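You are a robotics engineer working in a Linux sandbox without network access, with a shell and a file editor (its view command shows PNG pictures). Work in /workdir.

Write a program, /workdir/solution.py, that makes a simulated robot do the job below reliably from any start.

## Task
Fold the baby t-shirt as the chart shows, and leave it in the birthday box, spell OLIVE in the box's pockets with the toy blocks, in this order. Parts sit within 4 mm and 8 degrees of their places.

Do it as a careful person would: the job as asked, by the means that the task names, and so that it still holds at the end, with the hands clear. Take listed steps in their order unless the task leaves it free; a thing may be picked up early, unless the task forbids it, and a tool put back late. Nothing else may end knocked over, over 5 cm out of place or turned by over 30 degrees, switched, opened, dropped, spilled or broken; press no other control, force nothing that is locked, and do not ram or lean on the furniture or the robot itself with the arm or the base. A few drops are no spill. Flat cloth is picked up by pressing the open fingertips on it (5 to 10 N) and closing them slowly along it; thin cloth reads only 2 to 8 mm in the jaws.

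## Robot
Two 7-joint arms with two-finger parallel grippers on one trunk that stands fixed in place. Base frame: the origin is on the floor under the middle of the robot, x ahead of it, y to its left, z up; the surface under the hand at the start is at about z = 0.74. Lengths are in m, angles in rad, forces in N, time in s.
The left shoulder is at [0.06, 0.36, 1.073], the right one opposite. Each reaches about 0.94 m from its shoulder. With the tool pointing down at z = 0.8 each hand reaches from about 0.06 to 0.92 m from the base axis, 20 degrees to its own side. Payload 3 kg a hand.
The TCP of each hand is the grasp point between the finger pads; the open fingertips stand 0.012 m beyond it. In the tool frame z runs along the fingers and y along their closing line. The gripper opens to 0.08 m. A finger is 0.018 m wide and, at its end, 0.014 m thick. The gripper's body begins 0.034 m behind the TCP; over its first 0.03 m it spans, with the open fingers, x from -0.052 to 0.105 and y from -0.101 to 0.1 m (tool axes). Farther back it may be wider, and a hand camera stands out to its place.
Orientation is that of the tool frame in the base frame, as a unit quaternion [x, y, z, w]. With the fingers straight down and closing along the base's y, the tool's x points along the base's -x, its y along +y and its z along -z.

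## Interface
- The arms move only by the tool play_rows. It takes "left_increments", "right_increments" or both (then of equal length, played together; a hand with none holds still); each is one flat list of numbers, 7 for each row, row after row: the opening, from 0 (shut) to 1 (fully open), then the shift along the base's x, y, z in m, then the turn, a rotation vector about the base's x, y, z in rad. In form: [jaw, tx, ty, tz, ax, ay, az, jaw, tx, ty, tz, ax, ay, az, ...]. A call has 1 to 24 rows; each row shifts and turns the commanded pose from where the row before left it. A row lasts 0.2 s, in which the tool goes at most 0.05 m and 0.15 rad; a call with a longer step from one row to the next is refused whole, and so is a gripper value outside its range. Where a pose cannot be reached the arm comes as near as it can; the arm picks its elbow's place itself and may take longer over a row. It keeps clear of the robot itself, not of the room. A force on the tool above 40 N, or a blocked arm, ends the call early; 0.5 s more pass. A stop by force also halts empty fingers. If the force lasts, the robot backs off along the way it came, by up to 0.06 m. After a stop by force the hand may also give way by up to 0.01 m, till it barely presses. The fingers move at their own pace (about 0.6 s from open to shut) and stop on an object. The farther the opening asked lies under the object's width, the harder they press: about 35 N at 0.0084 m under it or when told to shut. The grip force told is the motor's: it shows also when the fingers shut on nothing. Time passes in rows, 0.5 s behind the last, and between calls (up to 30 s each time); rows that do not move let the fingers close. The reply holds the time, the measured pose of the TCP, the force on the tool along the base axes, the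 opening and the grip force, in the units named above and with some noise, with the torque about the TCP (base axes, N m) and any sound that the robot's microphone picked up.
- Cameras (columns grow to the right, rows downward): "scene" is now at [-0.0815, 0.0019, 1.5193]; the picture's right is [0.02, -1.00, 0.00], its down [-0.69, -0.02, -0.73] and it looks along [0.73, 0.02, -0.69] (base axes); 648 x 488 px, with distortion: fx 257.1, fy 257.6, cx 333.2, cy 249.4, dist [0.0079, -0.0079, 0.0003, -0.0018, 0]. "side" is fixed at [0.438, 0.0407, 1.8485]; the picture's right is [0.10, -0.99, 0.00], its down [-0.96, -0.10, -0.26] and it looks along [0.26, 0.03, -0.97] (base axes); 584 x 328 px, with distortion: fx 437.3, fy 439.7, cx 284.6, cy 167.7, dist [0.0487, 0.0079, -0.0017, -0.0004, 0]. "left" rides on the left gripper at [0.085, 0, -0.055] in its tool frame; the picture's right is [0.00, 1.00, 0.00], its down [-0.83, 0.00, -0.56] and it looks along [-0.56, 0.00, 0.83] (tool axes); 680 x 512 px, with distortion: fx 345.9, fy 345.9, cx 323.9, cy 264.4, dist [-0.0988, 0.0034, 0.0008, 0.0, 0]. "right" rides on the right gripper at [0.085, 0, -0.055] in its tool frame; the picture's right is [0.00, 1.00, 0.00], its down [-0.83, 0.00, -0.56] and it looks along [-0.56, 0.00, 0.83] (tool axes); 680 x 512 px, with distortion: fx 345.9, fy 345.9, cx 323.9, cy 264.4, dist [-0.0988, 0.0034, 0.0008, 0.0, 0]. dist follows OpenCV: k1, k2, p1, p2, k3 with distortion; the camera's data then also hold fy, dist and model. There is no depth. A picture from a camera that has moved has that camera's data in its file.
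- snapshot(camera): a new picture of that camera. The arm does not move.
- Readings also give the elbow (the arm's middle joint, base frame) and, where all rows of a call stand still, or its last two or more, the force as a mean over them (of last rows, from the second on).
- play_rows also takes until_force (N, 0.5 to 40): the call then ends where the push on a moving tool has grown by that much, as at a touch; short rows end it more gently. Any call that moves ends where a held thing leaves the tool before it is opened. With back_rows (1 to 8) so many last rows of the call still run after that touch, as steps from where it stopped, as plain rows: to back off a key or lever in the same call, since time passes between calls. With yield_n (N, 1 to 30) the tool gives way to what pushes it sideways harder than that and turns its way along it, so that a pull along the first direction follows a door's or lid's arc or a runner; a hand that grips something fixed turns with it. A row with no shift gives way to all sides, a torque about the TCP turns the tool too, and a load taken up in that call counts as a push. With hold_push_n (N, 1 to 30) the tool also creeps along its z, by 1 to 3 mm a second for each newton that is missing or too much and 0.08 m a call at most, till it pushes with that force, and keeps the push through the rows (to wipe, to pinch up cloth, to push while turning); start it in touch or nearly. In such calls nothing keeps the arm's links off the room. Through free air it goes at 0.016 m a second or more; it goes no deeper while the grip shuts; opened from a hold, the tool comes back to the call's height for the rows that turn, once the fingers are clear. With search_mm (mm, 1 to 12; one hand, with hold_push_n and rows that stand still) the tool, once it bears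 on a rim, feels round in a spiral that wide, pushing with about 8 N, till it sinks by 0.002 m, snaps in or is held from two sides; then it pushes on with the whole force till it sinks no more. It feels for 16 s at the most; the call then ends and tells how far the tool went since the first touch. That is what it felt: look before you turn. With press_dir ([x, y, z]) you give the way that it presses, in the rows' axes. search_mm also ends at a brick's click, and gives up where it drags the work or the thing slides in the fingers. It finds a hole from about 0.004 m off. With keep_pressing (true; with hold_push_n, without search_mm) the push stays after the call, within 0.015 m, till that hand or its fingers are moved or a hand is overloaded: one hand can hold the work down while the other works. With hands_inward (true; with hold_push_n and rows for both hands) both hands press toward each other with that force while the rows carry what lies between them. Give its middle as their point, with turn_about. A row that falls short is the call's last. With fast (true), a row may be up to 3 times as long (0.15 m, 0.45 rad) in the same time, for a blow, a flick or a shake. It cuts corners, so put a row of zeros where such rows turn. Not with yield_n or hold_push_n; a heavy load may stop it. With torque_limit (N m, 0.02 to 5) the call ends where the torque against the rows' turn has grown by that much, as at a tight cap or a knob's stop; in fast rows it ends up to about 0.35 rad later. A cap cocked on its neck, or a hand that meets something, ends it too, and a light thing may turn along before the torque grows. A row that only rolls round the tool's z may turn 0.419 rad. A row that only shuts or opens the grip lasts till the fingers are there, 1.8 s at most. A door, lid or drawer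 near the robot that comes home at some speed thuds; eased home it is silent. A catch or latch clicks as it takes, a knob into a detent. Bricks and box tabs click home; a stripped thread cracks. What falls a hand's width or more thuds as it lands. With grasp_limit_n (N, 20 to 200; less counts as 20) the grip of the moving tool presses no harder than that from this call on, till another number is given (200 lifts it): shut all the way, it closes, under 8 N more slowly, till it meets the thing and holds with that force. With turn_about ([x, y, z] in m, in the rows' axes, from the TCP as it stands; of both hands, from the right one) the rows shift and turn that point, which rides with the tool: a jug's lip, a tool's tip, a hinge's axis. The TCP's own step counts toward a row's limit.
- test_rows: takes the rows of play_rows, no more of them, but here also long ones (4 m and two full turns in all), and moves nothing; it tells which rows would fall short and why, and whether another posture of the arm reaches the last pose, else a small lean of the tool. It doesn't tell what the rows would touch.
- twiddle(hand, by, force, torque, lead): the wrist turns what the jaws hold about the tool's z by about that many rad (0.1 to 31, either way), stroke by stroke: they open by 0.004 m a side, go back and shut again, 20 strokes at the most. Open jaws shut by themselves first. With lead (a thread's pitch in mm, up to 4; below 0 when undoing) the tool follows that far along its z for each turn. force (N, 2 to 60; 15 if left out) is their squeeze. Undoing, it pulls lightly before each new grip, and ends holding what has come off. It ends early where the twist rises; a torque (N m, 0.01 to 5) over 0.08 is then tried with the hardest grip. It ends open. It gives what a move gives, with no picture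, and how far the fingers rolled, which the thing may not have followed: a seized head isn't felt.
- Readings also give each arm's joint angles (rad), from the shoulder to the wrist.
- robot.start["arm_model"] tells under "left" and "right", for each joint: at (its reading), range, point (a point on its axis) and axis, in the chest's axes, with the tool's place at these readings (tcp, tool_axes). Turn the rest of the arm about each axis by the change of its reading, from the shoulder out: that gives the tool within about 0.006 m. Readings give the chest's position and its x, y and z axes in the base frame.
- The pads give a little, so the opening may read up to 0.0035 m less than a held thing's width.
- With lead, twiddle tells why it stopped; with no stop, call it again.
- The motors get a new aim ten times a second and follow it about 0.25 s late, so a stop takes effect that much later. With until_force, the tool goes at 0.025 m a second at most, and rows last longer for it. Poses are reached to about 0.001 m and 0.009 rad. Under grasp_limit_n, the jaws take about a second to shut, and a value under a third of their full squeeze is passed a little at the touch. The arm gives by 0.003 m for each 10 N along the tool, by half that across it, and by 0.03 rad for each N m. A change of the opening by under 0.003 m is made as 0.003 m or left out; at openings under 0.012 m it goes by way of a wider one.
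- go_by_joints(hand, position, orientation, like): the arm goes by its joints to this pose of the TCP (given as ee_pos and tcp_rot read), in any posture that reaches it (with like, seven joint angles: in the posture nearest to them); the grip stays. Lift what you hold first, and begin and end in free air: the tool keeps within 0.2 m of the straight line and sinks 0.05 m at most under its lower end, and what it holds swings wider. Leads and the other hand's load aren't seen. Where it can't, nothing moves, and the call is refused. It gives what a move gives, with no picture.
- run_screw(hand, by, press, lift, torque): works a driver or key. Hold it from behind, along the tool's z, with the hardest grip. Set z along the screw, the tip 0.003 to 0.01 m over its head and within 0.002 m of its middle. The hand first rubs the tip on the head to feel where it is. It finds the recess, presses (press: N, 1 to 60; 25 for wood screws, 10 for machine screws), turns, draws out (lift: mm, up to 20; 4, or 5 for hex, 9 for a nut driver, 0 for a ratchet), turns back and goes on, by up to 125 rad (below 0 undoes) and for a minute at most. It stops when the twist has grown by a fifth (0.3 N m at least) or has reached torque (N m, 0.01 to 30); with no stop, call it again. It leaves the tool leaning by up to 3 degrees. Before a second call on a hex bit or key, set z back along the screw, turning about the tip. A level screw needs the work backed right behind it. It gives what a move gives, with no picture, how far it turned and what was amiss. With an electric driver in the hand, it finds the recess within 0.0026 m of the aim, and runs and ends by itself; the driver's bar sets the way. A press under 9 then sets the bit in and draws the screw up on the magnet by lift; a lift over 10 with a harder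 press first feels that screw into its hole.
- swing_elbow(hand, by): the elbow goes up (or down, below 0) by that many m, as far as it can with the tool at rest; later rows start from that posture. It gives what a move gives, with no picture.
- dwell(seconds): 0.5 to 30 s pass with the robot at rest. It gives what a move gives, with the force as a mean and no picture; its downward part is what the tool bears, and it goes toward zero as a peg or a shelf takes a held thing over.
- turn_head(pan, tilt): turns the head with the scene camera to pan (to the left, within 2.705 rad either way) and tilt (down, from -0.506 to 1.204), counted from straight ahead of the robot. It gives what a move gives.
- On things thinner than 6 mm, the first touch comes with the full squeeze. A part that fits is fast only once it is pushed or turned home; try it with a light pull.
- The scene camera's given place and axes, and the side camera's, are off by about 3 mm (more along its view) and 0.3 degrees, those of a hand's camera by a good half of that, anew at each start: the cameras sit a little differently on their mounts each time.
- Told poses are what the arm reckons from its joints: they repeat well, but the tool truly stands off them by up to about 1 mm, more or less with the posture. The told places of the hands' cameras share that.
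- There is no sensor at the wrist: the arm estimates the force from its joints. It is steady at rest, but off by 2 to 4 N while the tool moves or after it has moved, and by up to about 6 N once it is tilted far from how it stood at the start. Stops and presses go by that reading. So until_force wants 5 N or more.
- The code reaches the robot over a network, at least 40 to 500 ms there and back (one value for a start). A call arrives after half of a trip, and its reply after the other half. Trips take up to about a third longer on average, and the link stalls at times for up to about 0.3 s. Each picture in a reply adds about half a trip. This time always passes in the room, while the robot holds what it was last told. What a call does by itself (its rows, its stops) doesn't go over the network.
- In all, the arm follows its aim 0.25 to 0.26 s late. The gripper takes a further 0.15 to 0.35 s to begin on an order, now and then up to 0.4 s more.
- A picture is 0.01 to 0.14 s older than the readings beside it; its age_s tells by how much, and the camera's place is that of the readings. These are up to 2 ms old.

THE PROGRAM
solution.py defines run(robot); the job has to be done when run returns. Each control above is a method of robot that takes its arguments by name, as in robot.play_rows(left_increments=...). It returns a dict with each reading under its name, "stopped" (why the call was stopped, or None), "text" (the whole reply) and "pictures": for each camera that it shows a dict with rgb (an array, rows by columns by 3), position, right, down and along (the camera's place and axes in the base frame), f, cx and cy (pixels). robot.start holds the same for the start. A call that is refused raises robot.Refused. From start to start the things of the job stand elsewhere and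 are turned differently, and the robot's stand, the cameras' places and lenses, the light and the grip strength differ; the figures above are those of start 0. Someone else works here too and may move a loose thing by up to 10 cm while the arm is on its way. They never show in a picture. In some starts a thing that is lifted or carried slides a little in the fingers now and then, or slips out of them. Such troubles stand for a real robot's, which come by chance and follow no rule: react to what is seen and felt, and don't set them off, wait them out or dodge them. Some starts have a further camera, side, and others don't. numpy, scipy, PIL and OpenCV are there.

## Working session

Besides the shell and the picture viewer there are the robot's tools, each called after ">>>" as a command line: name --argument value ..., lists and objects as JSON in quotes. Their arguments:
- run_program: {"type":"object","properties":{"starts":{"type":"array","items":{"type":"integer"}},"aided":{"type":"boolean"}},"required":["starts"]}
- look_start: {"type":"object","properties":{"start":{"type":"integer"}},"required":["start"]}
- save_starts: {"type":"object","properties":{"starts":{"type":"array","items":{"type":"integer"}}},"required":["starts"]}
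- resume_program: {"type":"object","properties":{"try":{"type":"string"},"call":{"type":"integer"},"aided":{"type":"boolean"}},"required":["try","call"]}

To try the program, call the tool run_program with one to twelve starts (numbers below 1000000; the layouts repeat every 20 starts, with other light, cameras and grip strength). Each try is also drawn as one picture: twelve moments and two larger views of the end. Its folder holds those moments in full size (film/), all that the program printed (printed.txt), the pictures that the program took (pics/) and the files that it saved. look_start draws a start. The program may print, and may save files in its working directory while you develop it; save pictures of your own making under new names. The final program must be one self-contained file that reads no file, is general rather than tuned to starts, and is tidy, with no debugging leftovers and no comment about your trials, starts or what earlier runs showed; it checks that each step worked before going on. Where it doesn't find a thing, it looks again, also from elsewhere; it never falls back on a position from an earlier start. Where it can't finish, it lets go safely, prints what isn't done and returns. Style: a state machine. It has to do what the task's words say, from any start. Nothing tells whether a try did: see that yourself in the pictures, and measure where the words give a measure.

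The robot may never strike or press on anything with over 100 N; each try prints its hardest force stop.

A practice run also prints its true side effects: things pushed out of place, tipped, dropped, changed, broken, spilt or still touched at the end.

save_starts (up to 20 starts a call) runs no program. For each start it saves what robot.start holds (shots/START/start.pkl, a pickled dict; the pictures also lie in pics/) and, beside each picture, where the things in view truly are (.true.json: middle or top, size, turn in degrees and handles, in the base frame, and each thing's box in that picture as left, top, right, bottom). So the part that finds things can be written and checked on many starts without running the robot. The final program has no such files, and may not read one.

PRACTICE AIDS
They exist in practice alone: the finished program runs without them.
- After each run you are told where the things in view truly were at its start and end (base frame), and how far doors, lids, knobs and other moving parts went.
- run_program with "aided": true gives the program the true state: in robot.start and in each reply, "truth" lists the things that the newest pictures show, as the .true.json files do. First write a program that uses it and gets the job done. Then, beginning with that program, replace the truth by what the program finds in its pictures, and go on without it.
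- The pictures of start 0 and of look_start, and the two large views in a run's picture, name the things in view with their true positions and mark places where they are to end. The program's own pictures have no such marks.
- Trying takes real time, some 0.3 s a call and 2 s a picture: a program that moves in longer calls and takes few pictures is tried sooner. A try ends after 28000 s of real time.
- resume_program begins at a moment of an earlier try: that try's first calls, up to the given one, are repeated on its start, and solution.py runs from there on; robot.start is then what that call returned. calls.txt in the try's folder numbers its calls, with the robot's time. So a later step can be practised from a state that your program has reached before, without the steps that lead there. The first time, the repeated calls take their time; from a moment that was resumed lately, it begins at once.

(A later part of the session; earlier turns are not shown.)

```bash
cd /workdir && cat src/e_shirt.py
```

```text
# ---------------------------------------------------------------- folding the shirt

WIDTH, LENGTH, TOLERANCE = 0.15, 0.18, 0.01
ON_CLOTH = 0.7565
FAR, NEAR = -1, 1
SLEEVE_U, HEM_U = -0.1, -0.322
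HALF_GRIP = 0.052


def side_by_side(frame, points, z, splay=0.0):
    """Poses at two points of a frame, for the left and the right hand, with the cameras outward."""
    places = dict(zip(HANDS, frame.world(points)))
    along = angle_of(places["left"] - places["right"])
    axis = wrapped(wrapped(frame.angle, along, 90), 90)
    return {h: pose(places[h], z, axis - 90 - 90 * SIDE[h], SIDE[h] * splay * heading(axis)) for h in HANDS}


def levelled(hand, p, most_roll=4.5):
    """The pose within reach, turned as far as is needed for both fingertips to meet the cloth together."""
    p = in_reach(hand, p)
    free = np.degrees(np.arcsin(most_roll / max(np.linalg.norm(p[4:]), most_roll)))
    across = wrapped(p[3] - angle_of(p[4:]), 0, 180)
    return p + [0, 0, 0, np.clip(across, -free, free) - across, 0, 0]


def path_through(stages):
    """Each hand's list of poses, from a list of both hands' poses."""
    return {h: [poses[h] for poses in stages] for h in stages[0]}


class FoldShirt(Machine):
    """Spreads the shirt face down, folds in its sides and its hem, and turns it over into the box."""

    MOST_STEPS = 70
    WIPE, HEM_ASIDE = 0.0, 0.0
    FAR_LINES, SLEEVE_SHIFT = (0.078, 0.069), 0.016
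    STRIP, NEAR_EXTRA = (0.142, 0.134), (0.011, 0.008)
    HEM_GAP = 0.035
    FOLD_INSET, FOLD_OPENING, END_LEAN = 0.01, 0.43, 15

    def __init__(self, arms, room):
        super().__init__(arms, room)
        self.middle, self.axis = room.heap, 96.0
        self.lane = room.heap[1] - (0.05 if room.heap[1] > 0 else 0.03)
        self.havens, self.misses = {}, 0
        self.faults = []

    def rest(self, hand):
        return pose((0.53, self.lane + 0.34 * SIDE[hand]), 0.95, -90 * SIDE[hand])

    def workplace(self, ahead, aside, angle):
        """A frame near the lane, moved toward the middle of the robot so that both hands reach it."""
        return Frame((self.room.edge + ahead, self.lane + aside + np.clip(0.03 - self.lane, 0, 0.07)), angle)

    # -- looking

    def look(self, z):
        """The shirt's outline, seen from above by the camera of the nearer hand."""
        hand, other = HANDS if self.middle[1] > -0.04 else HANDS[::-1]
        yaw = -90 * SIDE[hand] if abs(self.axis - 90) < 45 else 0
        self.arms.rise(HANDS, 0.82)
        self.arms.move({hand: [camera_pose(self.middle - 0.09 * heading(yaw), 1.18, yaw, 12)],
                        other: [self.rest(other)]}, jaw={hand: 1.0})
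        self.picture = self.arms.picture(hand)
        outline = shirt_outline(self.picture, self.middle, z)
        if outline is None:
            self.room.look_round(0.0)
            self.middle = self.room.heap
            raise Trouble("the shirt was not in view")
        return outline

    def look_flat(self, template=SHIRT_EDGE):
        """The spread shirt's frame, its outline in that frame, and the share of its edge that lies as it should."""
        outline = self.look(0.744)
        guesses = [Frame(middle_of(outline) + turned([0.17, v], angle), angle)
                   for angle in (self.axis - 6, self.axis + 6) for v in (-0.03, 0.0, 0.03)]
        frame, share = fit_shirt(outline, self.room.edge, template, guesses)
        self.axis = frame.angle
        print("    flat", frame.origin, frame.angle, share, "far",
              np.array([-frame.local(outline)[np.abs(frame.local(outline)[:, 0] - u) < 0.004, 1].min(initial=0) for u in (-0.05, -0.1, -0.15, -0.2, -0.26, -0.32)]))
        return frame, frame.local(outline), share

    def look_band(self, z, trim):
        """The folded shirt's frame, with u toward the collar, and its outline in that frame."""
        outline = self.look(z)
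        frame = fit_band(outline, self.axis, trim)
        self.axis, self.middle = frame.angle, frame.origin
        points = frame.local(outline)
        print("    band", frame.origin, frame.angle, "length", np.ptp(points[:, 0]), "widths", widths_of(points))
        return frame, points

    # -- handling cloth

    def come_down(self, poses, opening):
        above = {h: at_height(p, 0.85) for h, p in poses.items()}
        if len(poses) == 2:
            between = poses["left"][:2] - poses["right"][:2]
            for h in HANDS:
                above[h][:2] += SIDE[h] * max(0.0, 0.2 - np.linalg.norm(between)) / 2 * unit(between)
        paths = {h: [above[h], raised(poses[h], 0.02), poses[h]] if h in poses else [self.rest(h)] * 3 for h in HANDS}
        self.arms.move(paths, jaw={h: opening for h in poses}, exact=False)

    def close_on_cloth(self, hands, opening, force=4):
        self.arms.set_jaws(hands, opening, 0.0, hold_push_n=force)
        weak = [h for h in hands if self.arms.grip(h) < 12]
        if weak:
            self.arms.play({h: [[0, 0, 0, 0.003, 0, 0, 0], [self.arms.width(h) / FULL_OPENING + 0.08] + [0] * 6, [0] * 7]
                            for h in weak})
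        print("    pinch", {h: (self.arms.pose(h), self.arms.width(h), self.arms.grip(h)) for h in hands})

    def holds_cloth(self, hand):
        return self.arms.width(hand) > 0.0008

    def pinch(self, poses, opening=0.3, deeper=None, bite=0.0015):
        """Presses the open fingertips on the cloth and shuts them; too thin a bite is taken again, deeper in."""
        poses = {h: levelled(h, p) for h, p in poses.items()}
        opening += 0.07 * (self.misses % 3)
        self.havens = {}
        self.come_down(poses, opening)
        self.close_on_cloth(poses, opening)
        for again in (1, 2):
            thin = [h for h in poses if deeper is not None and self.arms.width(h) < bite]
            if thin:
                self.arms.set_jaws(thin, opening)
                inside = {h: poses[h] + [*(again * deeper), 0, 0, 0, 0] for h in thin}
                self.arms.move({h: [raised(poses[h], 0.02), raised(inside[h], 0.02), inside[h]] for h in thin}, exact=False)
                self.close_on_cloth(thin, opening)
        self.misses = 0 if all(map(self.holds_cloth, poses)) else self.misses + 1
        if self.misses:
            raise Trouble("a pinch missed the cloth")
        self.havens = {h: raised(p, 0.008) for h, p in poses.items()}

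    def release(self, hands, wipe=(0, 0), opening=0.25):
        """Opens, brushes the cloth flat in the way of wipe, and rises."""
        self.arms.play({h: [[opening] + [0] * 6] + [[opening, *np.divide(wipe, 2), 0.002, 0, 0, 0]] * 2
                        + [[opening, 0, 0, dz, 0, 0, 0] for dz in (0.01, 0.03, 0.04)] for h in hands})
        self.havens = {}

    def turn_over(self, goals, steps=8):
        """Carries the pinched edge through an arc to its goals, as one turns a page."""
        paths = {h: [] for h in goals}
        for h, goal in goals.items():
            start = self.arms.pose(h)
            radius = np.linalg.norm(goal[:2] - start[:2]) / 2
            for part in np.arange(1, steps + 1) / steps:
                slack = 1 - 0.2 * np.sin(np.pi * part)
                p = start + part * (goal - start)
                p[:2] = (start[:2] + goal[:2] + (start[:2] - goal[:2]) * slack * np.cos(np.pi * part)) / 2
                paths[h].append(raised(p, radius * slack * np.sin(np.pi * part)))
        self.arms.move(paths, step=0.035, exact=False)

    def slide(self, stages, opening, force):
        """Presses on the cloth at the first poses and slides it through the others."""
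        self.come_down(stages[0], opening)
        self.arms.set_jaws(stages[0], opening, opening, hold_push_n=force)
        self.arms.move({h: [at_height(p, self.arms.pose(h)[2]) for p in path[1:]] for h, path in path_through(stages).items()},
                       step=0.025, hold_push_n=force)
        self.arms.rise(stages[0], 0.83)

    def lay_out(self, grips, apart):
        """Takes the shirt by a sleeve and the hem's corner below it, lets it hang, and draws it over the table's edge."""
        self.pinch(grips)
        edge, (shoulder_x, shoulder_y, _) = self.room.edge, SHOULDER["left"]
        short = max(0.0, edge + 0.31 - shoulder_x - np.sqrt(0.81 ** 2 - (shoulder_y - self.lane - apart / 2) ** 2))
        sleeve_end, hem_end = 0.31 - short, 0.255 - 0.4 * short
        ways = {"left": [(0.04, 1.13), (-0.07, 1.1), (-0.07, 0.87), (0.02, 0.785), (sleeve_end - 0.025, 0.775), (sleeve_end, 0.762)],
                "right": [(0.04, 1.06), (-0.07, 1.03), (-0.07, 0.8), (-0.05, 0.785), (hem_end - 0.025, 0.775), (hem_end, 0.762)]}
        yaws = {h: grips[h][3] for h in HANDS}
        paths = {h: [pose((edge + x, self.lane + apart / 2 * SIDE[h]), z, yaws[h]) for x, z in ways[h]] for h in HANDS}
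        sleeve, hem = grips["left"], grips["right"]
        x = min(edge + 0.14, hem[0] + 0.02)
        lifted = {"left": pose((x, sleeve[1] + 0.013 * (sleeve[1] - hem[1] < 0.22)), 0.9 + 0.04 * (hem[0] > sleeve[0] + 0.06), yaws["left"]),
                  "right": pose((x, min(hem[1], sleeve[1] - 0.22)), 0.9, yaws["right"])}
        self.havens = {h: pose((edge + 0.28, self.lane + 0.11 * SIDE[h]), 0.768, yaws[h]) for h in HANDS}
        self.middle, self.axis = np.array([edge + 0.15, self.lane]), 96.0
        self.arms.move({h: [lifted[h]] + paths[h][:2] for h in HANDS})
        self.arms.move({h: paths[h][2:] for h in HANDS}, exact=False)
        self.release(HANDS, (self.WIPE, 0))

    def near_sleeve_hangs(self, frame):
        return frame.world([SLEEVE_U, NEAR * 0.195])[0] < self.room.edge

    def pull_onto_table(self, frame, spots, z):
        """Presses on two spots of the spread shirt and slides it until its near sleeve lies on the table."""
        goal = Frame((self.room.edge + 0.218, frame.origin[1]), 92)
        self.slide([side_by_side(frame.toward(goal, part), spots, z) for part in (0, 0.5, 1)], 0.1, 6)
        self.middle, self.axis = goal.world([-0.17, 0.03]), goal.angle

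    def fold_side(self, frame, points, side, lines):
        """Folds one side in, along a line that lies so far from the middle at the sleeve and at the hem."""
        stations, lines = np.array([SLEEVE_U, HEM_U]), np.array(lines)
        reaches = np.array([reach_at(points, u, side) for u in stations]) - 0.008
        while frame.world([SLEEVE_U, side * reaches[0]])[0] < self.room.edge + 0.008:
            reaches[0] -= 0.002
        print("    side", reaches, lines)
        hands = [h for h, reach, line in zip(HANDS, reaches, lines) if reach > line + 0.012]
        grips = side_by_side(frame, np.stack([stations, side * reaches], -1), ON_CLOTH)
        goals = side_by_side(frame, np.stack([stations - (self.SLEEVE_SHIFT, 0), side * (2 * lines - reaches)], -1), 0.766)
        if not hands:
            raise Trouble("there is nothing to fold in")
        self.pinch({h: grips[h] for h in hands})
        self.turn_over({h: goals[h] for h in hands})
        self.release(hands, -side * 0.01 * frame.v)

    def recover(self, state):
        """Lays cloth that is still held down where it is safe, and lets go of it."""
        havens, self.havens = self.havens, {}
        if any(map(self.holds_cloth, havens)):
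            self.arms.move({h: [at_height(self.arms.pose(h), max(self.arms.pose(h)[2], 0.79)), raised(p, 0.02), p]
                            for h, p in havens.items()}, exact=False)
        self.arms.let_go()
        if havens and over_box(self.room.box, self.middle):
            return self.check
        return self.spread if havens and state == self.open_heap else state

    # -- states

    def open_heap(self):
        """Pulls the heap open by the two corners that point toward the robot."""
        outline = self.look(0.748)
        self.room.edge = table_edge(self.picture, self.middle[1]) or self.room.edge
        self.lay_out({"left": pose(extreme(outline, (-1, 1)) + (0.003, -0.011), ON_CLOTH, -90, (0, 10)),
                      "right": pose(extreme(outline, (0.3, -1)) + (0.006, 0.017), ON_CLOTH, 90, (0, -10))}, 0.28)
        return self.spread

    def spread(self):
        """Folds in the far side if the shirt lies flat and face down; else has it laid out anew."""
        frame, points, share = self.look_flat()
        hem = np.linalg.norm(extreme(points, (-1, FAR)) - extreme(points, (-1, NEAR)))
        face_up = print_middle(self.picture, frame.world(points), 0.746) is not None
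        late = np.clip(self.visits["spread"] - 3, 0, 6)
        print("    hem", hem, share, face_up)
        if not face_up and share > 0.95 - 0.012 * late and hem > 0.232 - 0.002 * late:
            self.fold_side(frame, points, FAR, self.FAR_LINES)
            return self.draw_in
        if self.near_sleeve_hangs(frame):
            self.pull_onto_table(frame, [[-0.08, -0.085 + 0.05 * (self.lane < -0.05)], [-0.27, -0.075]], 0.76)
        return self.turn_shirt

    def turn_shirt(self):
        """Lays the shirt out from its near side, which turns it over and lets the far side hang out smooth."""
        frame, points, share = self.look_flat()
        if self.near_sleeve_hangs(frame):
            self.pull_onto_table(frame, [[-0.08, -0.035], [-0.27, -0.055]], 0.76)
            return self.turn_shirt
        upright = Frame(frame.origin, np.clip(frame.angle, 84, 110))
        points = upright.local(frame.world(points))
        sleeve, hem = upright.world([extreme(points, (0.5, NEAR)) + (-0.012, -0.008),
                                     extreme(points, (-1, 0.7 * NEAR)) + (0.009, -0.006)])
        self.lay_out({"left": pose(sleeve, ON_CLOTH, -90), "right": pose(hem, ON_CLOTH, 90)}, 0.27)
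        return self.spread

    def draw_in(self):
        """Slides the shirt onto the table until its near sleeve can be taken, and then folds in its near side."""
        frame, points, share = self.look_flat(SHIRT_EDGE[SHIRT_EDGE[:, 1] > -0.055])
        folds = np.array([reach_at(points, u, FAR) for u in (SLEEVE_U, HEM_U)])
        if self.near_sleeve_hangs(frame):
            self.pull_onto_table(frame, [[u, FAR * (min(reach_at(points, u, FAR), 0.1) - 0.018)] for u in (-0.08, -0.27)], 0.763)
            return self.draw_in
        if np.abs(folds - np.divide(self.STRIP, 2)).max() > 0.016 or share < 0.8:
            print("    The far side is not folded along its line.")
            return self.turn_shirt
        self.fold_side(frame, points, NEAR, np.clip(self.STRIP - folds, (0.063, 0.06), (0.079, 0.075)) + self.NEAR_EXTRA)
        self.middle, self.axis = frame.world([-0.17, 0]), frame.angle
        return self.turn_strip

    def turn_strip(self):
        """Turns the strip until the two hands can take its hem side by side, and then folds the hem up."""
        frame, points = self.look_band(0.748, (0.02, 0.04))
        if self.visits["turn_strip"] == 1 and np.ptp(points[:, 1]) > WIDTH + 0.035:
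            self.visits["turn_strip"] = 0
            return self.draw_in
        goal = self.workplace(0.2, -0.027, 24 + 30 * self.lane)
        collar, across = points[:, 0].max(), HALF_GRIP * np.array([1, -1])
        grips = np.array([[end_at(points, v, -1) + 0.009, v] for v in across])
        if abs(frame.angle - goal.angle) > 10 or frame.world(grips)[:, 0].min() < self.room.edge + 0.02:
            spots = [[0.09, 0.012], [-0.125, -0.012]]
            self.slide([side_by_side(frame.toward(goal, part), spots, 0.764) for part in np.linspace(0, 1, 7)], 0.75, 5)
            self.middle, self.axis = goal.origin, goal.angle
            return self.turn_strip
        self.pinch(side_by_side(frame, grips, 0.758, 11), deeper=0.004 * frame.u)
        held = np.mean([self.arms.pose(h)[:2] for h in HANDS], axis=0)
        grips[:, 0] = [frame.local(self.arms.pose(h)[:2])[0] for h in HANDS]
        self.arms.move(path_through([side_by_side(frame, grips - (0.09, 0), 0.768, 14)]), step=0.025, exact=False)
        frame = Frame(frame.origin + np.mean([self.arms.pose(h)[:2] for h in HANDS], axis=0) - held, frame.angle)
        self.turn_over(side_by_side(frame, [[collar - self.HEM_GAP, v + self.HEM_ASIDE] for v in across], 0.772, 11), steps=10)
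        self.release(HANDS, 0.012 * frame.u)
        self.middle = frame.world([collar - LENGTH / 2, 0])
        return self.turn_packet

    def turn_packet(self):
        """Turns the packet until its collar points at the robot, and then lays it into the box."""
        frame, points = self.look_band(0.755, (0.02, 0.05))
        if np.ptp(points[:, 0]) > 0.9 * SHIRT_LENGTH:
            return self.turn_strip
        goal = self.workplace(0.12, -0.04, 180)
        if abs(wrapped(frame.angle - goal.angle)) > 35:
            stages = [frame.toward(goal, part) for part in np.linspace(0, 1, 9)]
            self.slide([{"right": pose(stage.origin, 0.772, stage.angle)} for stage in stages], 0.95, 6)
            self.middle, self.axis = goal.origin, goal.angle
            return self.turn_packet
        self.lay_in_box(frame, points)
        return self.check

    def lay_in_box(self, frame, points):
        """Lifts the packet by its fold and draws it, face up, onto the box's floor; with one hand if the box is far."""
        self.room.look_at_box()
        box = self.room.box
        both = distance_from("left", box.world([BOX_FRONT, BOX_SIDE])) < 0.78
        across = HALF_GRIP * np.array([-1, 1]) * both
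        folds = np.array([end_at(points, v, -1) for v in across]) + self.FOLD_INSET
        fold = folds.mean()
        hang = points[:, 0].max() - fold

        def at(place, u, z, lean=0.0):
            if not both:
                return {"right": pose(place.world([u, 0]), z, wrapped(place.angle - 90), lean * place.u)}
            poses = side_by_side(place, np.stack([u + folds - fold, across], -1), z, 10)
            return {h: p + [0, 0, 0, 0, *(lean * place.u)] for h, p in poses.items()}

        self.pinch(at(frame, fold, 0.762), self.FOLD_OPENING, 0.004 * frame.u, 0.003)
        lift = [at(frame, fold + hang * 0.8 * (1 - np.cos(t)), 0.76 + 0.85 * hang * np.sin(t)) for t in (0.4, 0.8, 1.2)]
        over = Frame(frame.world([fold + hang * 0.7, 0]), frame.angle)
        self.arms.move(path_through(lift + [at(over, 0, 0.975)]), step=0.035)
        bed = Frame(box.world([BOX_FRONT + 0.188, BOX_SIDE - 0.095] if both else [BOX_FRONT + 0.195, 0]), box.angle + 180)
        carry = [at(over.toward(bed, part), 0, 0.975, 25 * part) for part in (0.25, 0.5, 0.75)]
        lay = [at(bed, u, z, 25 + (self.END_LEAN - 25) * u / 0.15)
               for u, z in ((0, 0.925), (0.02, 0.89), (0.06, 0.845), (0.105, 0.8), (0.14, 0.775), (0.15, 0.768))]
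        self.havens, self.middle = lay[-1], bed.world([0.07, 0])
        self.arms.move(path_through(carry + [at(bed, 0, 0.96, 25)]), step=0.03)
        self.arms.move(path_through(lay), step=0.025, exact=False)
        print("    laid", {h: (self.arms.pose(h), self.arms.width(h), self.arms.grip(h)) for h in lay[0]})
        self.release(lay[0], opening=0.28)

    def check(self):
        """Measures the shirt in the box."""
        self.arms.rise(HANDS, 0.84)
        self.arms.go("left", self.rest("left"))
        picture = self.room.look_at_box()
        outline = shirt_outline(picture, self.middle, 0.756)
        if outline is None or not over_box(self.room.box, middle_of(outline)):
            raise Trouble("the shirt does not lie in the box")
        frame = fit_band(outline, self.room.box.angle, (0.02, 0.04))
        points = frame.local(outline)
        print("    final", frame.origin, frame.angle, "length", np.ptp(points[:, 0]), "widths", widths_of(points), np.ptp(points[:, 1]))
        print("    print", frame.local(print_middle(picture, outline, 0.77)))
        return None
```

```bash
cd /workdir && cat src/a_base.py src/b_shirt_vision.py
```

```text
"""Fold the baby t-shirt into the birthday box, then spell OLIVE in the box's pockets.

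The job is two state machines, FoldShirt and SpellName. Every state looks, acts and names the next state;
the next look is the check of what the last state did.
Lengths are in m, angles in degrees, forces in N.
"""
from collections import Counter, namedtuple

import cv2
import numpy as np
from scipy.optimize import least_squares, minimize
from scipy.spatial import cKDTree
from scipy.spatial.transform import Rotation

# ---------------------------------------------------------------- robot and table

HANDS = ("left", "right")
SIDE = {"left": 1, "right": -1}
SHOULDER = {"left": np.array([0.06, 0.36, 1.073]), "right": np.array([0.06, -0.36, 1.073])}
WRIST_BACK, WRIST_ASIDE, MAX_STRETCH = 0.207, 0.088, 0.708
CAMERA_ON_TOOL = np.array([0.085, 0.0, -0.055])
FINGERS_DOWN = Rotation.from_quat([0, 1, 0, 0])
FULL_OPENING = 0.08
TABLE = 0.74


class Trouble(Exception):
    """A step did not work out."""


class Slipped(Trouble):
    """What a hand held has left it."""


# ---------------------------------------------------------------- plane geometry

def unit(v):
    v = np.asarray(v, float)
    return v / max(np.linalg.norm(v), 1e-9)


def heading(angle):
    return np.array([np.cos(np.radians(angle)), np.sin(np.radians(angle))])


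def angle_of(v):
    return np.degrees(np.arctan2(v[1], v[0]))


def turned(points, angle):
    c, s = heading(angle)
    return np.asarray(points, float) @ np.array([[c, s], [-s, c]])


def wrapped(angle, middle=0.0, period=360.0):
    return (angle - middle + period / 2) % period - period / 2 + middle


def extreme(points, direction):
    return points[np.argmax(points @ np.asarray(direction, float))]


class Frame:
    """A place on the table: an origin, an axis u, and an axis v to the left of u."""

    def __init__(self, origin, angle):
        self.origin, self.angle = np.array(origin, float), float(angle)
        self.u, self.v = heading(angle), heading(angle + 90)

    def world(self, points):
        return turned(points, self.angle) + self.origin

    def local(self, points):
        return turned(np.asarray(points) - self.origin, -self.angle)

    def toward(self, other, part):
        return Frame(self.origin + part * (other.origin - self.origin),
                     self.angle + part * wrapped(other.angle - self.angle))


# ---------------------------------------------------------------- arms

def pose(place, z, yaw, lean=(0, 0)):
    """A tool pose. At yaw 0 the jaws close along y; lean tells where the wrist tips, and how far."""
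    return np.array([place[0], place[1], z, yaw, lean[0], lean[1]], float)


def raised(p, by):
    return p + [0, 0, by, 0, 0, 0]


def at_height(p, z):
    return raised(p, z - p[2])


def swing(lean):
    lean = np.radians(lean)
    return Rotation.from_rotvec(np.stack([-lean[..., 1], lean[..., 0], 0 * lean[..., 0]], -1))


def rotation_of(p):
    return swing(p[4:]) * Rotation.from_euler("z", p[3], degrees=True) * FINGERS_DOWN


def stretch(hand, position, leans):
    """How far the arm has to stretch for a tool position, for each of the leans."""
    axis = swing(leans).apply([0, 0, -1])
    back = SHOULDER[hand] - (position - WRIST_BACK * axis)
    along = (back * axis).sum(-1)
    aside = np.linalg.norm(back - along[..., None] * axis, axis=-1)
    return np.hypot(along, aside - WRIST_ASIDE)


def in_reach(hand, p):
    """The pose, leaned toward the shoulder as far as is needed to reach it."""
    leans = p[4:] + np.arange(0, 56, 0.5)[:, None] * unit(SHOULDER[hand][:2] - p[:2])
    good = stretch(hand, p[:3], leans) <= MAX_STRETCH
    if not good.any():
        raise Trouble(f"{np.round(p[:3], 2)} is out of the {hand} hand's reach")
    return np.concatenate([p[:4], leans[np.argmax(good)]])


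def distance_from(hand, place):
    return np.linalg.norm(place[:2] - SHOULDER[hand][:2])


def easy_yaw(hand, place):
    """The yaw in the middle of the wrist's range at a place."""
    return angle_of(place[:2] - SHOULDER[hand][:2]) - 45 * SIDE[hand]


def camera_pose(place, z, yaw, tip=0.0):
    """The tool pose that puts a hand's camera at a place, tipped toward looking straight down."""
    p = pose(place, z, yaw, tip * heading(yaw))
    p[:3] -= rotation_of(p).apply(CAMERA_ON_TOOL)
    return p


class Arms:
    """Moves the two hands through poses and keeps the newest readings."""

    def __init__(self, robot):
        self.robot = robot
        self.reading = robot.start if "left_ee_pos" in robot.start else robot.dwell(seconds=0.5)
        self.jaw = {h: 0.0 if self.grip(h) > 3 else min(1.0, self.width(h) / FULL_OPENING) for h in HANDS}
        self.mount_errors = {h: [] for h in HANDS}

    def width(self, hand):
        return self.reading[hand + "_width"]

    def grip(self, hand):
        return self.reading[hand + "_grip_force"]

    def pose(self, hand):
        rotation = Rotation.from_quat(self.reading[hand + "_tcp_rot"])
        up = -rotation.apply([0, 0, 1])
        lean = np.degrees(np.arccos(min(up[2], 1.0))) * unit(up[:2])
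        ahead = -(swing(lean).inv() * rotation).apply([1, 0, 0])
        position = np.array(self.reading[hand + "_ee_pos"])
        return np.array([*position, wrapped(angle_of(ahead), easy_yaw(hand, position)), *lean])

    def picture(self, camera):
        """A new picture; that of a hand's camera comes with the camera's corrected place."""
        picture = self.robot.snapshot(camera=camera)["pictures"][camera]
        if camera not in HANDS:
            return picture
        errors = self.mount_errors[camera]
        if self.width(camera) > FULL_OPENING - 0.0005:
            errors.append(mount_error(picture))
        if not errors:
            return picture
        shift = rotation_of(self.pose(camera)).apply(np.median(errors, axis=0))
        return dict(picture, position=np.asarray(picture["position"]) + shift)

    def play(self, rows, **options):
        """Plays rows (a list for each hand); tells why they were stopped, or None."""
        count = len(next(iter(rows.values())))
        for first in range(0, count, 24):
            part = {h: rows[h][first:first + 24] for h in rows}
            increments = {h + "_increments": [float(x) for row in part[h] for x in row] for h in part}
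            self.reading = self.robot.play_rows(**increments, **options)
            self.jaw.update({h: part[h][-1][0] for h in part})
            if self.reading["stopped"]:
                return self.reading["stopped"]
        return None

    def set_jaws(self, hands, *openings, **options):
        return self.play({h: [[opening] + [0] * 6 for opening in openings] for h in hands}, **options)

    @staticmethod
    def leg(hand, start, end, count):
        """Shifts and turns that lead from one pose to another in so many rows."""
        poses = [start] + [in_reach(hand, start + (end - start) * k / count) for k in range(1, count)] + [end]
        turns = [rotation_of(p) for p in poses]
        return np.array([[*(q[:3] - p[:3]), *(b * a.inv()).as_rotvec()]
                         for p, q, a, b in zip(poses, poses[1:], turns, turns[1:])])

    def move(self, paths, jaw=None, step=0.049, exact=True, **options):
        """Takes each hand through its list of poses, in step with the other."""
        now = {h: self.pose(h) for h in paths}
        rows = {h: [] for h in paths}
        for goals in zip(*paths.values()):
            goal = {h: in_reach(h, p) for h, p in zip(paths, goals)}
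            count = int(max(max(np.linalg.norm(goal[h][:3] - now[h][:3]) / step,
                                np.linalg.norm(goal[h][3:] - now[h][3:]) / 8.4) for h in paths)) + 1
            while True:
                legs = {h: self.leg(h, now[h], goal[h], count) for h in paths}
                if max(np.linalg.norm(leg[:, 3:], axis=1).max() for leg in legs.values()) < 0.149:
                    break
                count += 1
                if count > 80:
                    raise Trouble("there is no smooth way to a pose")
            for h in paths:
                opening = jaw.get(h) if isinstance(jaw, dict) else jaw
                rows[h] += [[self.jaw[h] if opening is None else opening, *row] for row in legs[h]]
            now = goal
        stopped = self.play(rows, **options)
        if stopped and "left the tool" in stopped:
            raise Slipped(stopped)
        if stopped and "until_force" not in options:
            raise Trouble(stopped)
        if exact and not options and any(np.linalg.norm(self.pose(h)[:3] - now[h][:3]) > 0.01 for h in paths):
            raise Trouble("a hand fell short of its pose")
        return stopped

    def go(self, hand, *poses, **options):
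        return self.move({hand: poses}, **options)

    def rise(self, hands, z):
        low = [h for h in hands if self.pose(h)[2] < z - 0.005]
        if low:
            self.move({h: [at_height(self.pose(h), z)] for h in low})

    def let_go(self):
        """Opens the hands a little where they are and lifts them clear."""
        self.play({h: [[min(1.0, self.width(h) / FULL_OPENING + 0.25)] + [0] * 6] for h in HANDS})
        self.rise(HANDS, 0.86)


# ---------------------------------------------------------------- pictures

def project(picture, points):
    """Pixels of points in the base frame."""
    ray = points - np.asarray(picture["position"])
    depth = np.maximum(ray @ np.asarray(picture["along"]), 1e-3)
    x, y = ray @ np.asarray(picture["right"]) / depth, ray @ np.asarray(picture["down"]) / depth
    k1, k2, p1, p2, k3 = picture.get("dist", [0] * 5)
    r2 = np.minimum(x * x + y * y, 2.5)
    gain = 1 + r2 * (k1 + r2 * (k2 + r2 * k3))
    column = picture["cx"] + picture["f"] * (x * gain + 2 * p1 * x * y + p2 * (r2 + 2 * x * x))
    row = picture["cy"] + picture.get("fy", picture["f"]) * (y * gain + p1 * (r2 + 2 * y * y) + 2 * p2 * x * y)
    return np.stack([column, row], -1)


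def colours_at(picture, points):
    """The picture's colours at a two-dimensional array of points; black where it does not reach."""
    pixels = project(picture, points).astype(np.float32)
    return cv2.remap(picture["rgb"], pixels[..., 0], pixels[..., 1], cv2.INTER_LINEAR).astype(np.float32)


def peak_of(values, places):
    k = int(np.clip(np.argmax(values), 1, len(values) - 2))
    before, top, after = values[k - 1:k + 2]
    return places[k] + (places[1] - places[0]) * np.clip(0.5 * (after - before) / max(2 * top - before - after, 1e-9), -1, 1)


def mount_error(picture):
    """How far a hand's camera sits off its told place (tool axes), from where it sees the open pads."""
    face, pad_back, pad_end = 0.009, 0.04956, 0.0104
    camera = dict(picture, position=CAMERA_ON_TOOL, right=[0, 1, 0], down=[-0.829, 0, -0.559], along=[-0.559, 0, 0.829])
    z, y = np.arange(-0.008, 0.022, 0.0002), np.arange(-0.06, 0.06, 0.0002)
    zs, ys = np.meshgrid(z, y, indexing="ij")
    grey = cv2.GaussianBlur(colours_at(camera, np.dstack([0 * ys + face, ys, zs])).mean(-1), (0, 0), 2)
    rise_z, rise_y = np.gradient(np.log(grey + 10))
    backs, ends = [], []
    for side in (1, -1):
        near = np.abs(side * y - pad_back) < 0.0045
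        backs.append(peak_of(side * rise_y[(z > -0.002) & (z < 0.005)].mean(0)[near], y[near]))
        near = np.abs(z - pad_end) < 0.006
        profile = rise_z[:, np.abs(backs[-1] - side * 0.0045 - y) < 0.0025].mean(1)[near]
        ends.append((profile.max(), peak_of(profile, z[near])))
    scale = (backs[0] - backs[1]) / 2 / pad_back
    error = [(CAMERA_ON_TOOL[0] - face) * (1 / scale - 1), -np.mean(backs) / scale,
             pad_end - CAMERA_ON_TOOL[2] - (max(ends)[1] - CAMERA_ON_TOOL[2]) / scale]
    return np.clip(error, -0.004, 0.004)


class TopView:
    """A picture redrawn as seen from straight above, true to scale at height z. Rows run along x."""

    def __init__(self, picture, z, middle, half, pixel=0.001, blur=1.0):
        self.pixel = pixel
        self.corner = np.asarray(middle, float) - half
        x, y = (np.arange(0, 2 * h, pixel) for h in np.broadcast_to(half, 2))
        self.places = np.stack(np.meshgrid(x, y, indexing="ij"), -1) + self.corner
        image = colours_at(picture, np.dstack([self.places, np.full(self.places.shape[:2], z)]))
        self.seen = image.sum(-1) > 0
        self.image = cv2.GaussianBlur(image, (0, 0), blur)
        self.r, self.g, self.b = np.moveaxis(self.image / (self.image.sum(-1, keepdims=True) + 20), -1, 0)

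    def outlines(self, mask, least_area=0.0):
        """The outlines of a mask's patches, the largest first."""
        contours, _ = cv2.findContours(mask.astype(np.uint8), cv2.RETR_EXTERNAL, cv2.CHAIN_APPROX_NONE)
        contours = [c for c in contours if cv2.contourArea(c) * self.pixel ** 2 > least_area]
        return [c[:, 0, ::-1] * self.pixel + self.corner for c in sorted(contours, key=cv2.contourArea, reverse=True)]

    def sample(self, layer, places):
        """A layer of this view at a two-dimensional array of places."""
        cells = ((places - self.corner) / self.pixel).astype(np.float32)
        return cv2.remap(layer.astype(np.float32), cells[..., 1], cells[..., 0], cv2.INTER_LINEAR,
                         borderMode=cv2.BORDER_REPLICATE)

    def best_frame(self, layer, points, weights, guess, shift, turn):
        """The frame near a guess in which the weighted points gather the most of a layer, and that sum."""
        grid = np.linspace(-1, 1, 9)
        offsets = np.stack(np.meshgrid(grid, grid), -1).reshape(-1, 1, 2)
        while shift > self.pixel / 3:
            angles = guess.angle + turn * grid[::2]
            sums = np.array([self.sample(layer, guess.origin + shift * offsets + turned(points, a)) @ weights
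                             for a in angles])
            i, k = np.unravel_index(np.argmax(sums), sums.shape)
            guess = Frame(guess.origin + shift * offsets[k, 0], angles[i])
            shift, turn = shift / 2.5, turn / 2
        return guess, sums[i, k]


def opened(mask, size):
    return cv2.morphologyEx(mask.astype(np.uint8), cv2.MORPH_OPEN, np.ones((size, size))) > 0


def closed(mask, size):
    return cv2.morphologyEx(mask.astype(np.uint8), cv2.MORPH_CLOSE, np.ones((size, size))) > 0


def area_of(outline):
    return cv2.contourArea(outline.astype(np.float32))


def middle_of(outline):
    moments = cv2.moments((outline * 1000).astype(np.float32))
    return np.array([moments["m10"], moments["m01"]]) / moments["m00"] / 1000


# ---------------------------------------------------------------- seeing the shirt

# The flat shirt's left half: u runs from the hem to the collar, whose tips lie at u = 0.
SHIRT_HALF = np.array([[-0.012, 0.0], [-0.008, 0.028], [0.0, 0.042], [-0.022, 0.075], [-0.073, 0.205],
                       [-0.146, 0.172], [-0.141, 0.131], [-0.340, 0.124], [-0.340, 0.0]])
SHIRT_LENGTH, HEM_HALF = 0.34, 0.124


def along_polygon(corners, spacing=0.005):
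    return np.concatenate([np.linspace(a, b, int(np.linalg.norm(b - a) / spacing) + 1, endpoint=False)
                           for a, b in zip(corners, corners[1:])])


SHIRT_EDGE = np.concatenate([along_polygon(SHIRT_HALF), along_polygon(SHIRT_HALF * [1, -1])])


def teal(view):
    return opened((view.g - view.r > 0.07) & (np.abs(view.b - view.g) < 0.065), 3)


def shirt_outline(picture, near, z, pixel=0.001, half=0.33):
    view = TopView(picture, z, near, half, pixel)
    outlines = view.outlines(teal(view), 0.008)
    return outlines[0] if outlines else None


def print_middle(picture, outline, z):
    """The middle of the print on the shirt's front, or None if it does not show."""
    view = TopView(picture, z, middle_of(outline), 0.25)
    cells = np.round((outline - view.corner) / view.pixel).astype(np.int32)[:, ::-1]
    inside = cv2.erode(cv2.fillPoly(np.zeros(view.seen.shape, np.uint8), [cells], 1), np.ones((13, 13))) > 0
    red = view.image[..., 0]
    marks = view.places[inside & ~teal(view) & (red > 1.7 * np.median(red[inside]))]
    return np.percentile(marks, (2, 98), axis=0).mean(0) if len(marks) > 400 else None


def table_edge(picture, y):
    """The x at which the wood begins, or None."""
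    view = TopView(picture, TABLE, (0.55, y), (0.2, 0.25), 0.002)
    wood = (view.r - view.b > 0.035) & (view.r > view.g)
    floor = view.seen & (view.b > view.r - 0.01) & (view.g - view.r < 0.05)
    steps = np.array([(wood[k:k + 6].mean(0) * floor[k - 6:k].mean(0)).mean() for k in range(6, len(wood) - 6)])
    return view.places[6 + np.argmax(steps), 0, 0] if steps.max() > 0.15 else None


def fit_shirt(outline, edge, template, guesses):
    """Lays the flat shirt's edge on an outline; gives its frame and the share of the edge that fits."""
    tree = cKDTree(outline)

    def misses(x):
        points = Frame(x[:2], x[2]).world(template)
        return np.where(points[:, 0] > edge + 0.005, tree.query(points)[0], 0.004)

    def share(x):
        on_table = Frame(x[:2], x[2]).world(template)[:, 0] > edge + 0.005
        return (misses(x)[on_table] < 0.007).sum() / max(on_table.sum(), 0.7 * len(template))

    fits = []
    for guess in guesses:
        x = np.array([*guess.origin, guess.angle])
        for scale in (0.02, 0.003):
            x = least_squares(misses, x, loss="cauchy", f_scale=scale, x_scale=[0.01, 0.01, 3],
                              diff_step=1e-3, max_nfev=25).x
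        fits.append(x)
    best = max(fits, key=share)
    return Frame(best[:2], best[2]), share(best)


def reach_at(points, u, side, band=0.004):
    """How far an outline (in a frame's axes) reaches to one side at a given u."""
    near = points[np.abs(points[:, 0] - u) < band]
    if not len(near):
        raise Trouble("the shirt is shorter than it should be")
    return (side * near[:, 1]).max()


def end_at(points, v, side):
    """How far an outline (in a frame's axes) reaches ahead (side 1) or back (-1) at a given v."""
    return side * reach_at(points[:, ::-1], v, side)


def fit_band(outline, angle, trim=(0.02, 0.04)):
    """The frame of a band of cloth that runs about along angle, with its origin in the middle."""
    frame = Frame(middle_of(outline), angle)
    for _ in range(3):
        points = frame.local(outline)
        stations = np.linspace(points[:, 0].min() + trim[0], points[:, 0].max() - trim[1], 20)
        middles = [(reach_at(points, u, 1) - reach_at(points, u, -1)) / 2 for u in stations]
        slope, offset = np.polyfit(stations, middles, 1)
        frame = Frame(frame.world([0, offset]), frame.angle + np.degrees(np.arctan(slope)))
    return frame


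def widths_of(points):
    """A band's widths from its shoulders to its other end."""
    stations = np.linspace(points[:, 0].max() - 0.04, points[:, 0].min() + 0.015, 7)
    return np.array([reach_at(points, u, 1) + reach_at(points, u, -1) for u in stations])
```

```bash
cd /workdir && cat src/d_room.py src/dd_machine.py src/g_run.py; cat pk2.py; cat exp026.py; cat wrap_shirt.py
```

```text
# ---------------------------------------------------------------- where things are

class Room:
    """Keeps track of the table's edge, the heap and the box."""

    def __init__(self, arms):
        self.arms = arms
        self.heap = self.edge = self.box = None
        self.read_scene(arms.robot.start["pictures"].get("scene") or arms.picture("scene"))
        for pan in (0.0, -0.4, 0.4):
            if self.heap is not None and self.edge and self.box:
                return
            self.look_round(pan)
        if self.heap is None or not self.edge or not self.box:
            raise Trouble("the shirt, the table or the box is not to be seen")

    def read_scene(self, picture):
        outline = shirt_outline(picture, (0.72, 0.0), 0.76, 0.003, (0.25, 0.7))
        if outline is not None:
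            self.heap = middle_of(outline)
            self.edge = self.edge or table_edge(picture, self.heap[1])
        self.box = rough_box(picture) or self.box

    def look_round(self, pan):
        """Looks with the head's camera, with the hands out of its way."""
        self.arms.rise(HANDS, 0.9)
        self.arms.move({h: [pose((0.4, 0.55 * SIDE[h]), 1.0, 0)] for h in HANDS}, exact=False)
        self.arms.robot.turn_head(pan=pan, tilt=0.8)
        self.read_scene(self.arms.picture("scene"))

    def look_at_box(self, empty=range(5)):
        """Finds the box anew with the right hand's camera, and gives the picture."""
        for attempt, z in enumerate((1.08, 1.18, 1.1)):
            if attempt == 2:
                self.look_round(-0.3)
            middle = self.box.world([BOX_MIDDLE, 0])
            self.arms.go("right", camera_pose(middle - (0.065, 0), z, 0, 16), jaw=1.0)
            picture = self.arms.picture("right")
            box = find_box(picture, middle, empty)
            print("    box", box and (box.origin, box.angle))
            if box:
                self.box = box
                return picture
        raise Trouble("the box is not to be seen")
# ---------------------------------------------------------------- the state machine

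class Machine:
    """Runs states: each is a method that does one step and returns the next state, or None at the end."""

    MOST_STEPS, MOST_TROUBLES = 40, 8

    def __init__(self, arms, room):
        self.arms, self.room = arms, room
        self.visits = Counter()

    def recover(self, state):
        """Makes the hands safe after a state went wrong, and names the state to go on with."""
        self.arms.let_go()
        return state

    def run(self, state):
        troubles, failed = 0, False
        while state:
            if sum(self.visits.values()) >= self.MOST_STEPS or troubles > self.MOST_TROUBLES:
                raise Trouble(f"too many tries; the last step was {state.__name__}")
            try:
                if failed:
                    state, failed = self.recover(state), False
                print(f"{self.arms.reading['time_s']:.0f} s: {state.__name__}")
                self.visits[state.__name__] += 1
                state = state()
            except (Trouble, self.arms.robot.Refused) as trouble:
                print("   ", trouble)
                troubles, failed = troubles + 1, True
# ---------------------------------------------------------------- the job

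def run(robot):
    arms = Arms(robot)
    undone = {"shirt": ["the shirt is not folded into the box"], "name": ["the name is not spelled"]}
    try:
        room = Room(arms)
        shirt = FoldShirt(arms, room)
        shirt.run(shirt.open_heap)
        undone["shirt"] = shirt.faults
        name = SpellName(arms, room)
        try:
            name.run(name.survey)
        finally:
            undone["name"] = [f"the {letter} is not in its pocket" for letter in NAME if letter not in name.seated]
    except Exception as trouble:
        print("Giving up:", repr(trouble))
    try:
        arms.let_go()
    except (Trouble, robot.Refused) as trouble:
        print("The hands could not be lifted clear:", trouble)
    undone = undone["shirt"] + undone["name"]
    print("Not done: " + "; ".join(undone) + "." if undone else "Done.")
import o,re,sys,numpy as np,cv2, vis as S
# band looks, upright: run starts which(list of band indexes)
ims=[]; which=eval(sys.argv[3])
for d in o.runs(sys.argv[1]):
    k=d.split('start')[-1]
    if sys.argv[2]!='all' and k not in sys.argv[2].split(','): continue
    L=[l for l in open(d+'/log.txt') if re.match(r'    (flat|band|box)',l)]
    fs=[f for f in o.pics(d) if 'scene' not in f][1:]
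    B=[(l,f) for l,f in zip(L,fs) if l.startswith('    band')]
    for w in which:
        if w>=len(B): continue
        l,f=B[w]; m=re.match(r'\s*band \[(.*?)\] (\S+) length (\S+)',l); fr=S.Frame([float(x) for x in m[1].split()],float(m[2]))
        h=0.19 if float(m[3])>0.25 else 0.11; res=float(sys.argv[5]) if len(sys.argv)>5 else 0.0006
        U,V=np.meshgrid(np.arange(h,-h,-res),np.arange(0.1,-0.1,-res),indexing='ij'); P=fr.world(np.stack([U,V],-1))
        im=S.colours_at(o.load(f),np.dstack([P,0*U+0.755]))[:,:,::-1]; im=cv2.convertScaleAbs(im,alpha=1.9,beta=-60).copy()
        ims.append(o.lab(im,f'{k} b{w}'))
o.mont(ims,int(sys.argv[4]))
VAR={'A':(0,0.010,0.43,4),'B':(0,0.007,0.43,10),'C':(10,0.007,0.43,4),'D':(14,0.007,0.43,8),'E':(14,0.011,0.55,6),'F':(10,0.003,0.5,8)}
ORD='CDEFAB'
KS=[0,1,2,3,4,5,6,8,10,11,12,13]
def table_flip(self,frame,points,both,lam,inset,opening,force):
    far=abs(wrapped(frame.angle))>90
    across=HALF_GRIP*np.array([-1,1])*both*(1 if far else -1)
    folds=np.array([end_at(points,v,-1) for v in across])+inset-0.012*np.sin(np.radians(lam)); fold=folds.mean(); hang=points[:,0].max()-fold
    def at(place,u,z,lean=0.0):
        if not both: return {"right": pose(place.world([u,0]),z,wrapped(place.angle-90,90,180),lean*place.u)}
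        poses=side_by_side(place,np.stack([u+folds-fold,across],-1),z,10)
        return {h:p+[0,0,0,0,*(lean*place.u)] for h,p in poses.items()}
    P=at(frame,fold,0.766,-lam)
    self.come_down(P,opening); self.close_on_cloth(P,opening,force)
    if not all(map(self.holds_cloth,P)): self.release(P,opening=0.4); return
    lift=[at(frame,fold+hang*0.8*(1-np.cos(t)),0.76+0.85*hang*np.sin(t),-lam*(1-t/1.2)) for t in (0.4,0.8,1.2)]
    over=Frame(frame.world([fold+hang*0.7,0]),frame.angle)
    bed=Frame((0.745,0.0),180) if far else Frame((0.575,0.0),0)
    L=25 if far else 18; E=15 if far else 10
    carry=[at(over.toward(bed,part),0,0.975,L*part) for part in (0.25,0.5,0.75)]
    lay=[at(bed,u,z-0.004,L+(E-L)*u/0.15) for u,z in ((0,0.925),(0.02,0.89),(0.06,0.845),(0.105,0.8),(0.14,0.775),(0.15,0.768))]
    self.havens,self.middle,self.axis=lay[-1],bed.world([0.07,0]),wrapped(bed.angle+180)
    self.arms.move(path_through(lift+[at(over,0,0.975)]),step=0.035)
    self.arms.move(path_through(carry+[at(bed,0,0.96,L)]),step=0.03,exact=False)
    self.arms.move(path_through(lay),step=0.025,exact=False)
    self.release(lay[0],opening=0.28)
def flips(self,frame,points):
    i=KS.index(self.k); both=i%3!=2
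    for n in range(6):
        v=ORD[(i//3*2+i%3+n)%6]; print('flip',v,both,n)
        try: table_flip(self,frame,points,both,*VAR[v])
        except Trouble as t: print('   ',t); self.recover(None)
        frame,points=self.look_band(0.755,(0.02,0.05)); print('    B',np.ptp(points[:,1]))
        if np.ptp(points[:,0])>0.24: break
FoldShirt.lay_in_box=flips
FoldShirt.check=lambda self:None
def run(robot):
    k=sid(robot); t0=time.time(); FoldShirt.k=k; i=KS.index(k)
    FoldShirt.HEM_ASIDE=-0.007*(i%2); FoldShirt.WIPE=0.014*(i//2%2); FoldShirt.HEM_GAP=0.045
    print('exp',k,FoldShirt.HEM_ASIDE,FoldShirt.WIPE)
    try:
        arms=Arms(Spy(robot)); room=Room(arms); job=FoldShirt(arms,room)
        job.MOST_STEPS=20; job.MOST_TROUBLES=3
        job.run(job.open_heap)
    except Exception: print(traceback.format_exc()[-300:])
    print('real',time.time()-t0)


# ---- experiment wrapper
import time, traceback, builtins
_log=open('log.txt','w')
np.set_printoptions(precision=4,suppress=True,linewidth=200)
def print(*a):
    _log.write(' '.join(f'{x:.4f}' if isinstance(x,float) else str(x) for x in a)+'\n'); _log.flush()
IDS= {0: [0.6577, -0.0452, 1.0077], 1: [0.6605, -0.153, 1.0781], 2: [0.5659, -0.1448, 1.0394], 3: [0.5265, -0.13, 1.0866], 4: [0.5378, -0.1067, 1.015], 5: [0.6299, -0.1142, 1.0629], 6: [0.6469, -0.1997, 1.0478], 7: [0.5886, -0.1674, 1.0523], 8: [0.6442, -0.1307, 1.0904], 9: [0.5019, -0.229, 1.0721], 10: [0.4821, -0.0498, 1.0445], 11: [0.6222, -0.1398, 1.0833], 12: [0.6463, -0.1083, 1.0255], 13: [0.5315, -0.1118, 1.0808], 14: [0.6714, -0.1139, 1.0905], 15: [0.48, -0.0727, 1.0371], 16: [0.6711, -0.1308, 1.0329], 17: [0.4089, -0.039, 1.0803], 18: [0.5803, -0.1012, 1.0886], 19: [0.5134, -0.0854, 0.9853]}
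IDS.update({29:[0.5908, -0.3212, 1.0407],49:[0.5285, -0.2181, 1.0253]})
SHIRT_LOG=True
def sid(robot):
    p=np.array(robot.start['right_ee_pos'])
    return min(IDS,key=lambda k:np.linalg.norm(p-IDS[k]))
class Spy:
    def __init__(s,robot): s.r=robot; s.start=robot.start; s.Refused=robot.Refused; s.truth=None; s.last=robot.start; s.n=0
    def __getattr__(s,n):
        def f(**k):
            r=getattr(s.r,n)(**k); s.n+=1
            try:
                if 'left_ee_pos' in r: s.last=r
                if r.get('stopped') and 'as much as was asked' not in r['stopped']: print('    STOP',s.n,r['stopped'][:110])
                if r.get('truth'):
                    s.truth=r['truth']
                    if n=='snapshot' and k['camera']!='scene':
                        for t in r['truth']:
                            if 'block' in t['name'] and np.linalg.norm(np.array(t['centre'][:2])-s.last[k['camera']+'_ee_pos'][:2])<0.04: print('      tb',t['name'][:3],t['centre'],t['yaw']+90,t['tilt'])
                            if 'birth' in t['name'] and 'centre' in t and k['camera']=='right': print('      tbox',t.get('centre'),t.get('yaw'))
                            if 'shirt' in t['name'] and SHIRT_LOG and str(t)!=getattr(s,'__dict__').get('seen'): s.seen=str(t); print('      truth',{k:t[k] for k in ('top_z','own_corners','lies_open','neck','size') if k in t})
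            except Exception as e: print('spy',repr(e))
            return r
        return f
```

```bash
cd /workdir && python3 pk2.py 026 0,1,2,3,4,5 "[2,3,4]" 6 0.0008
```

```text
(no output)
```

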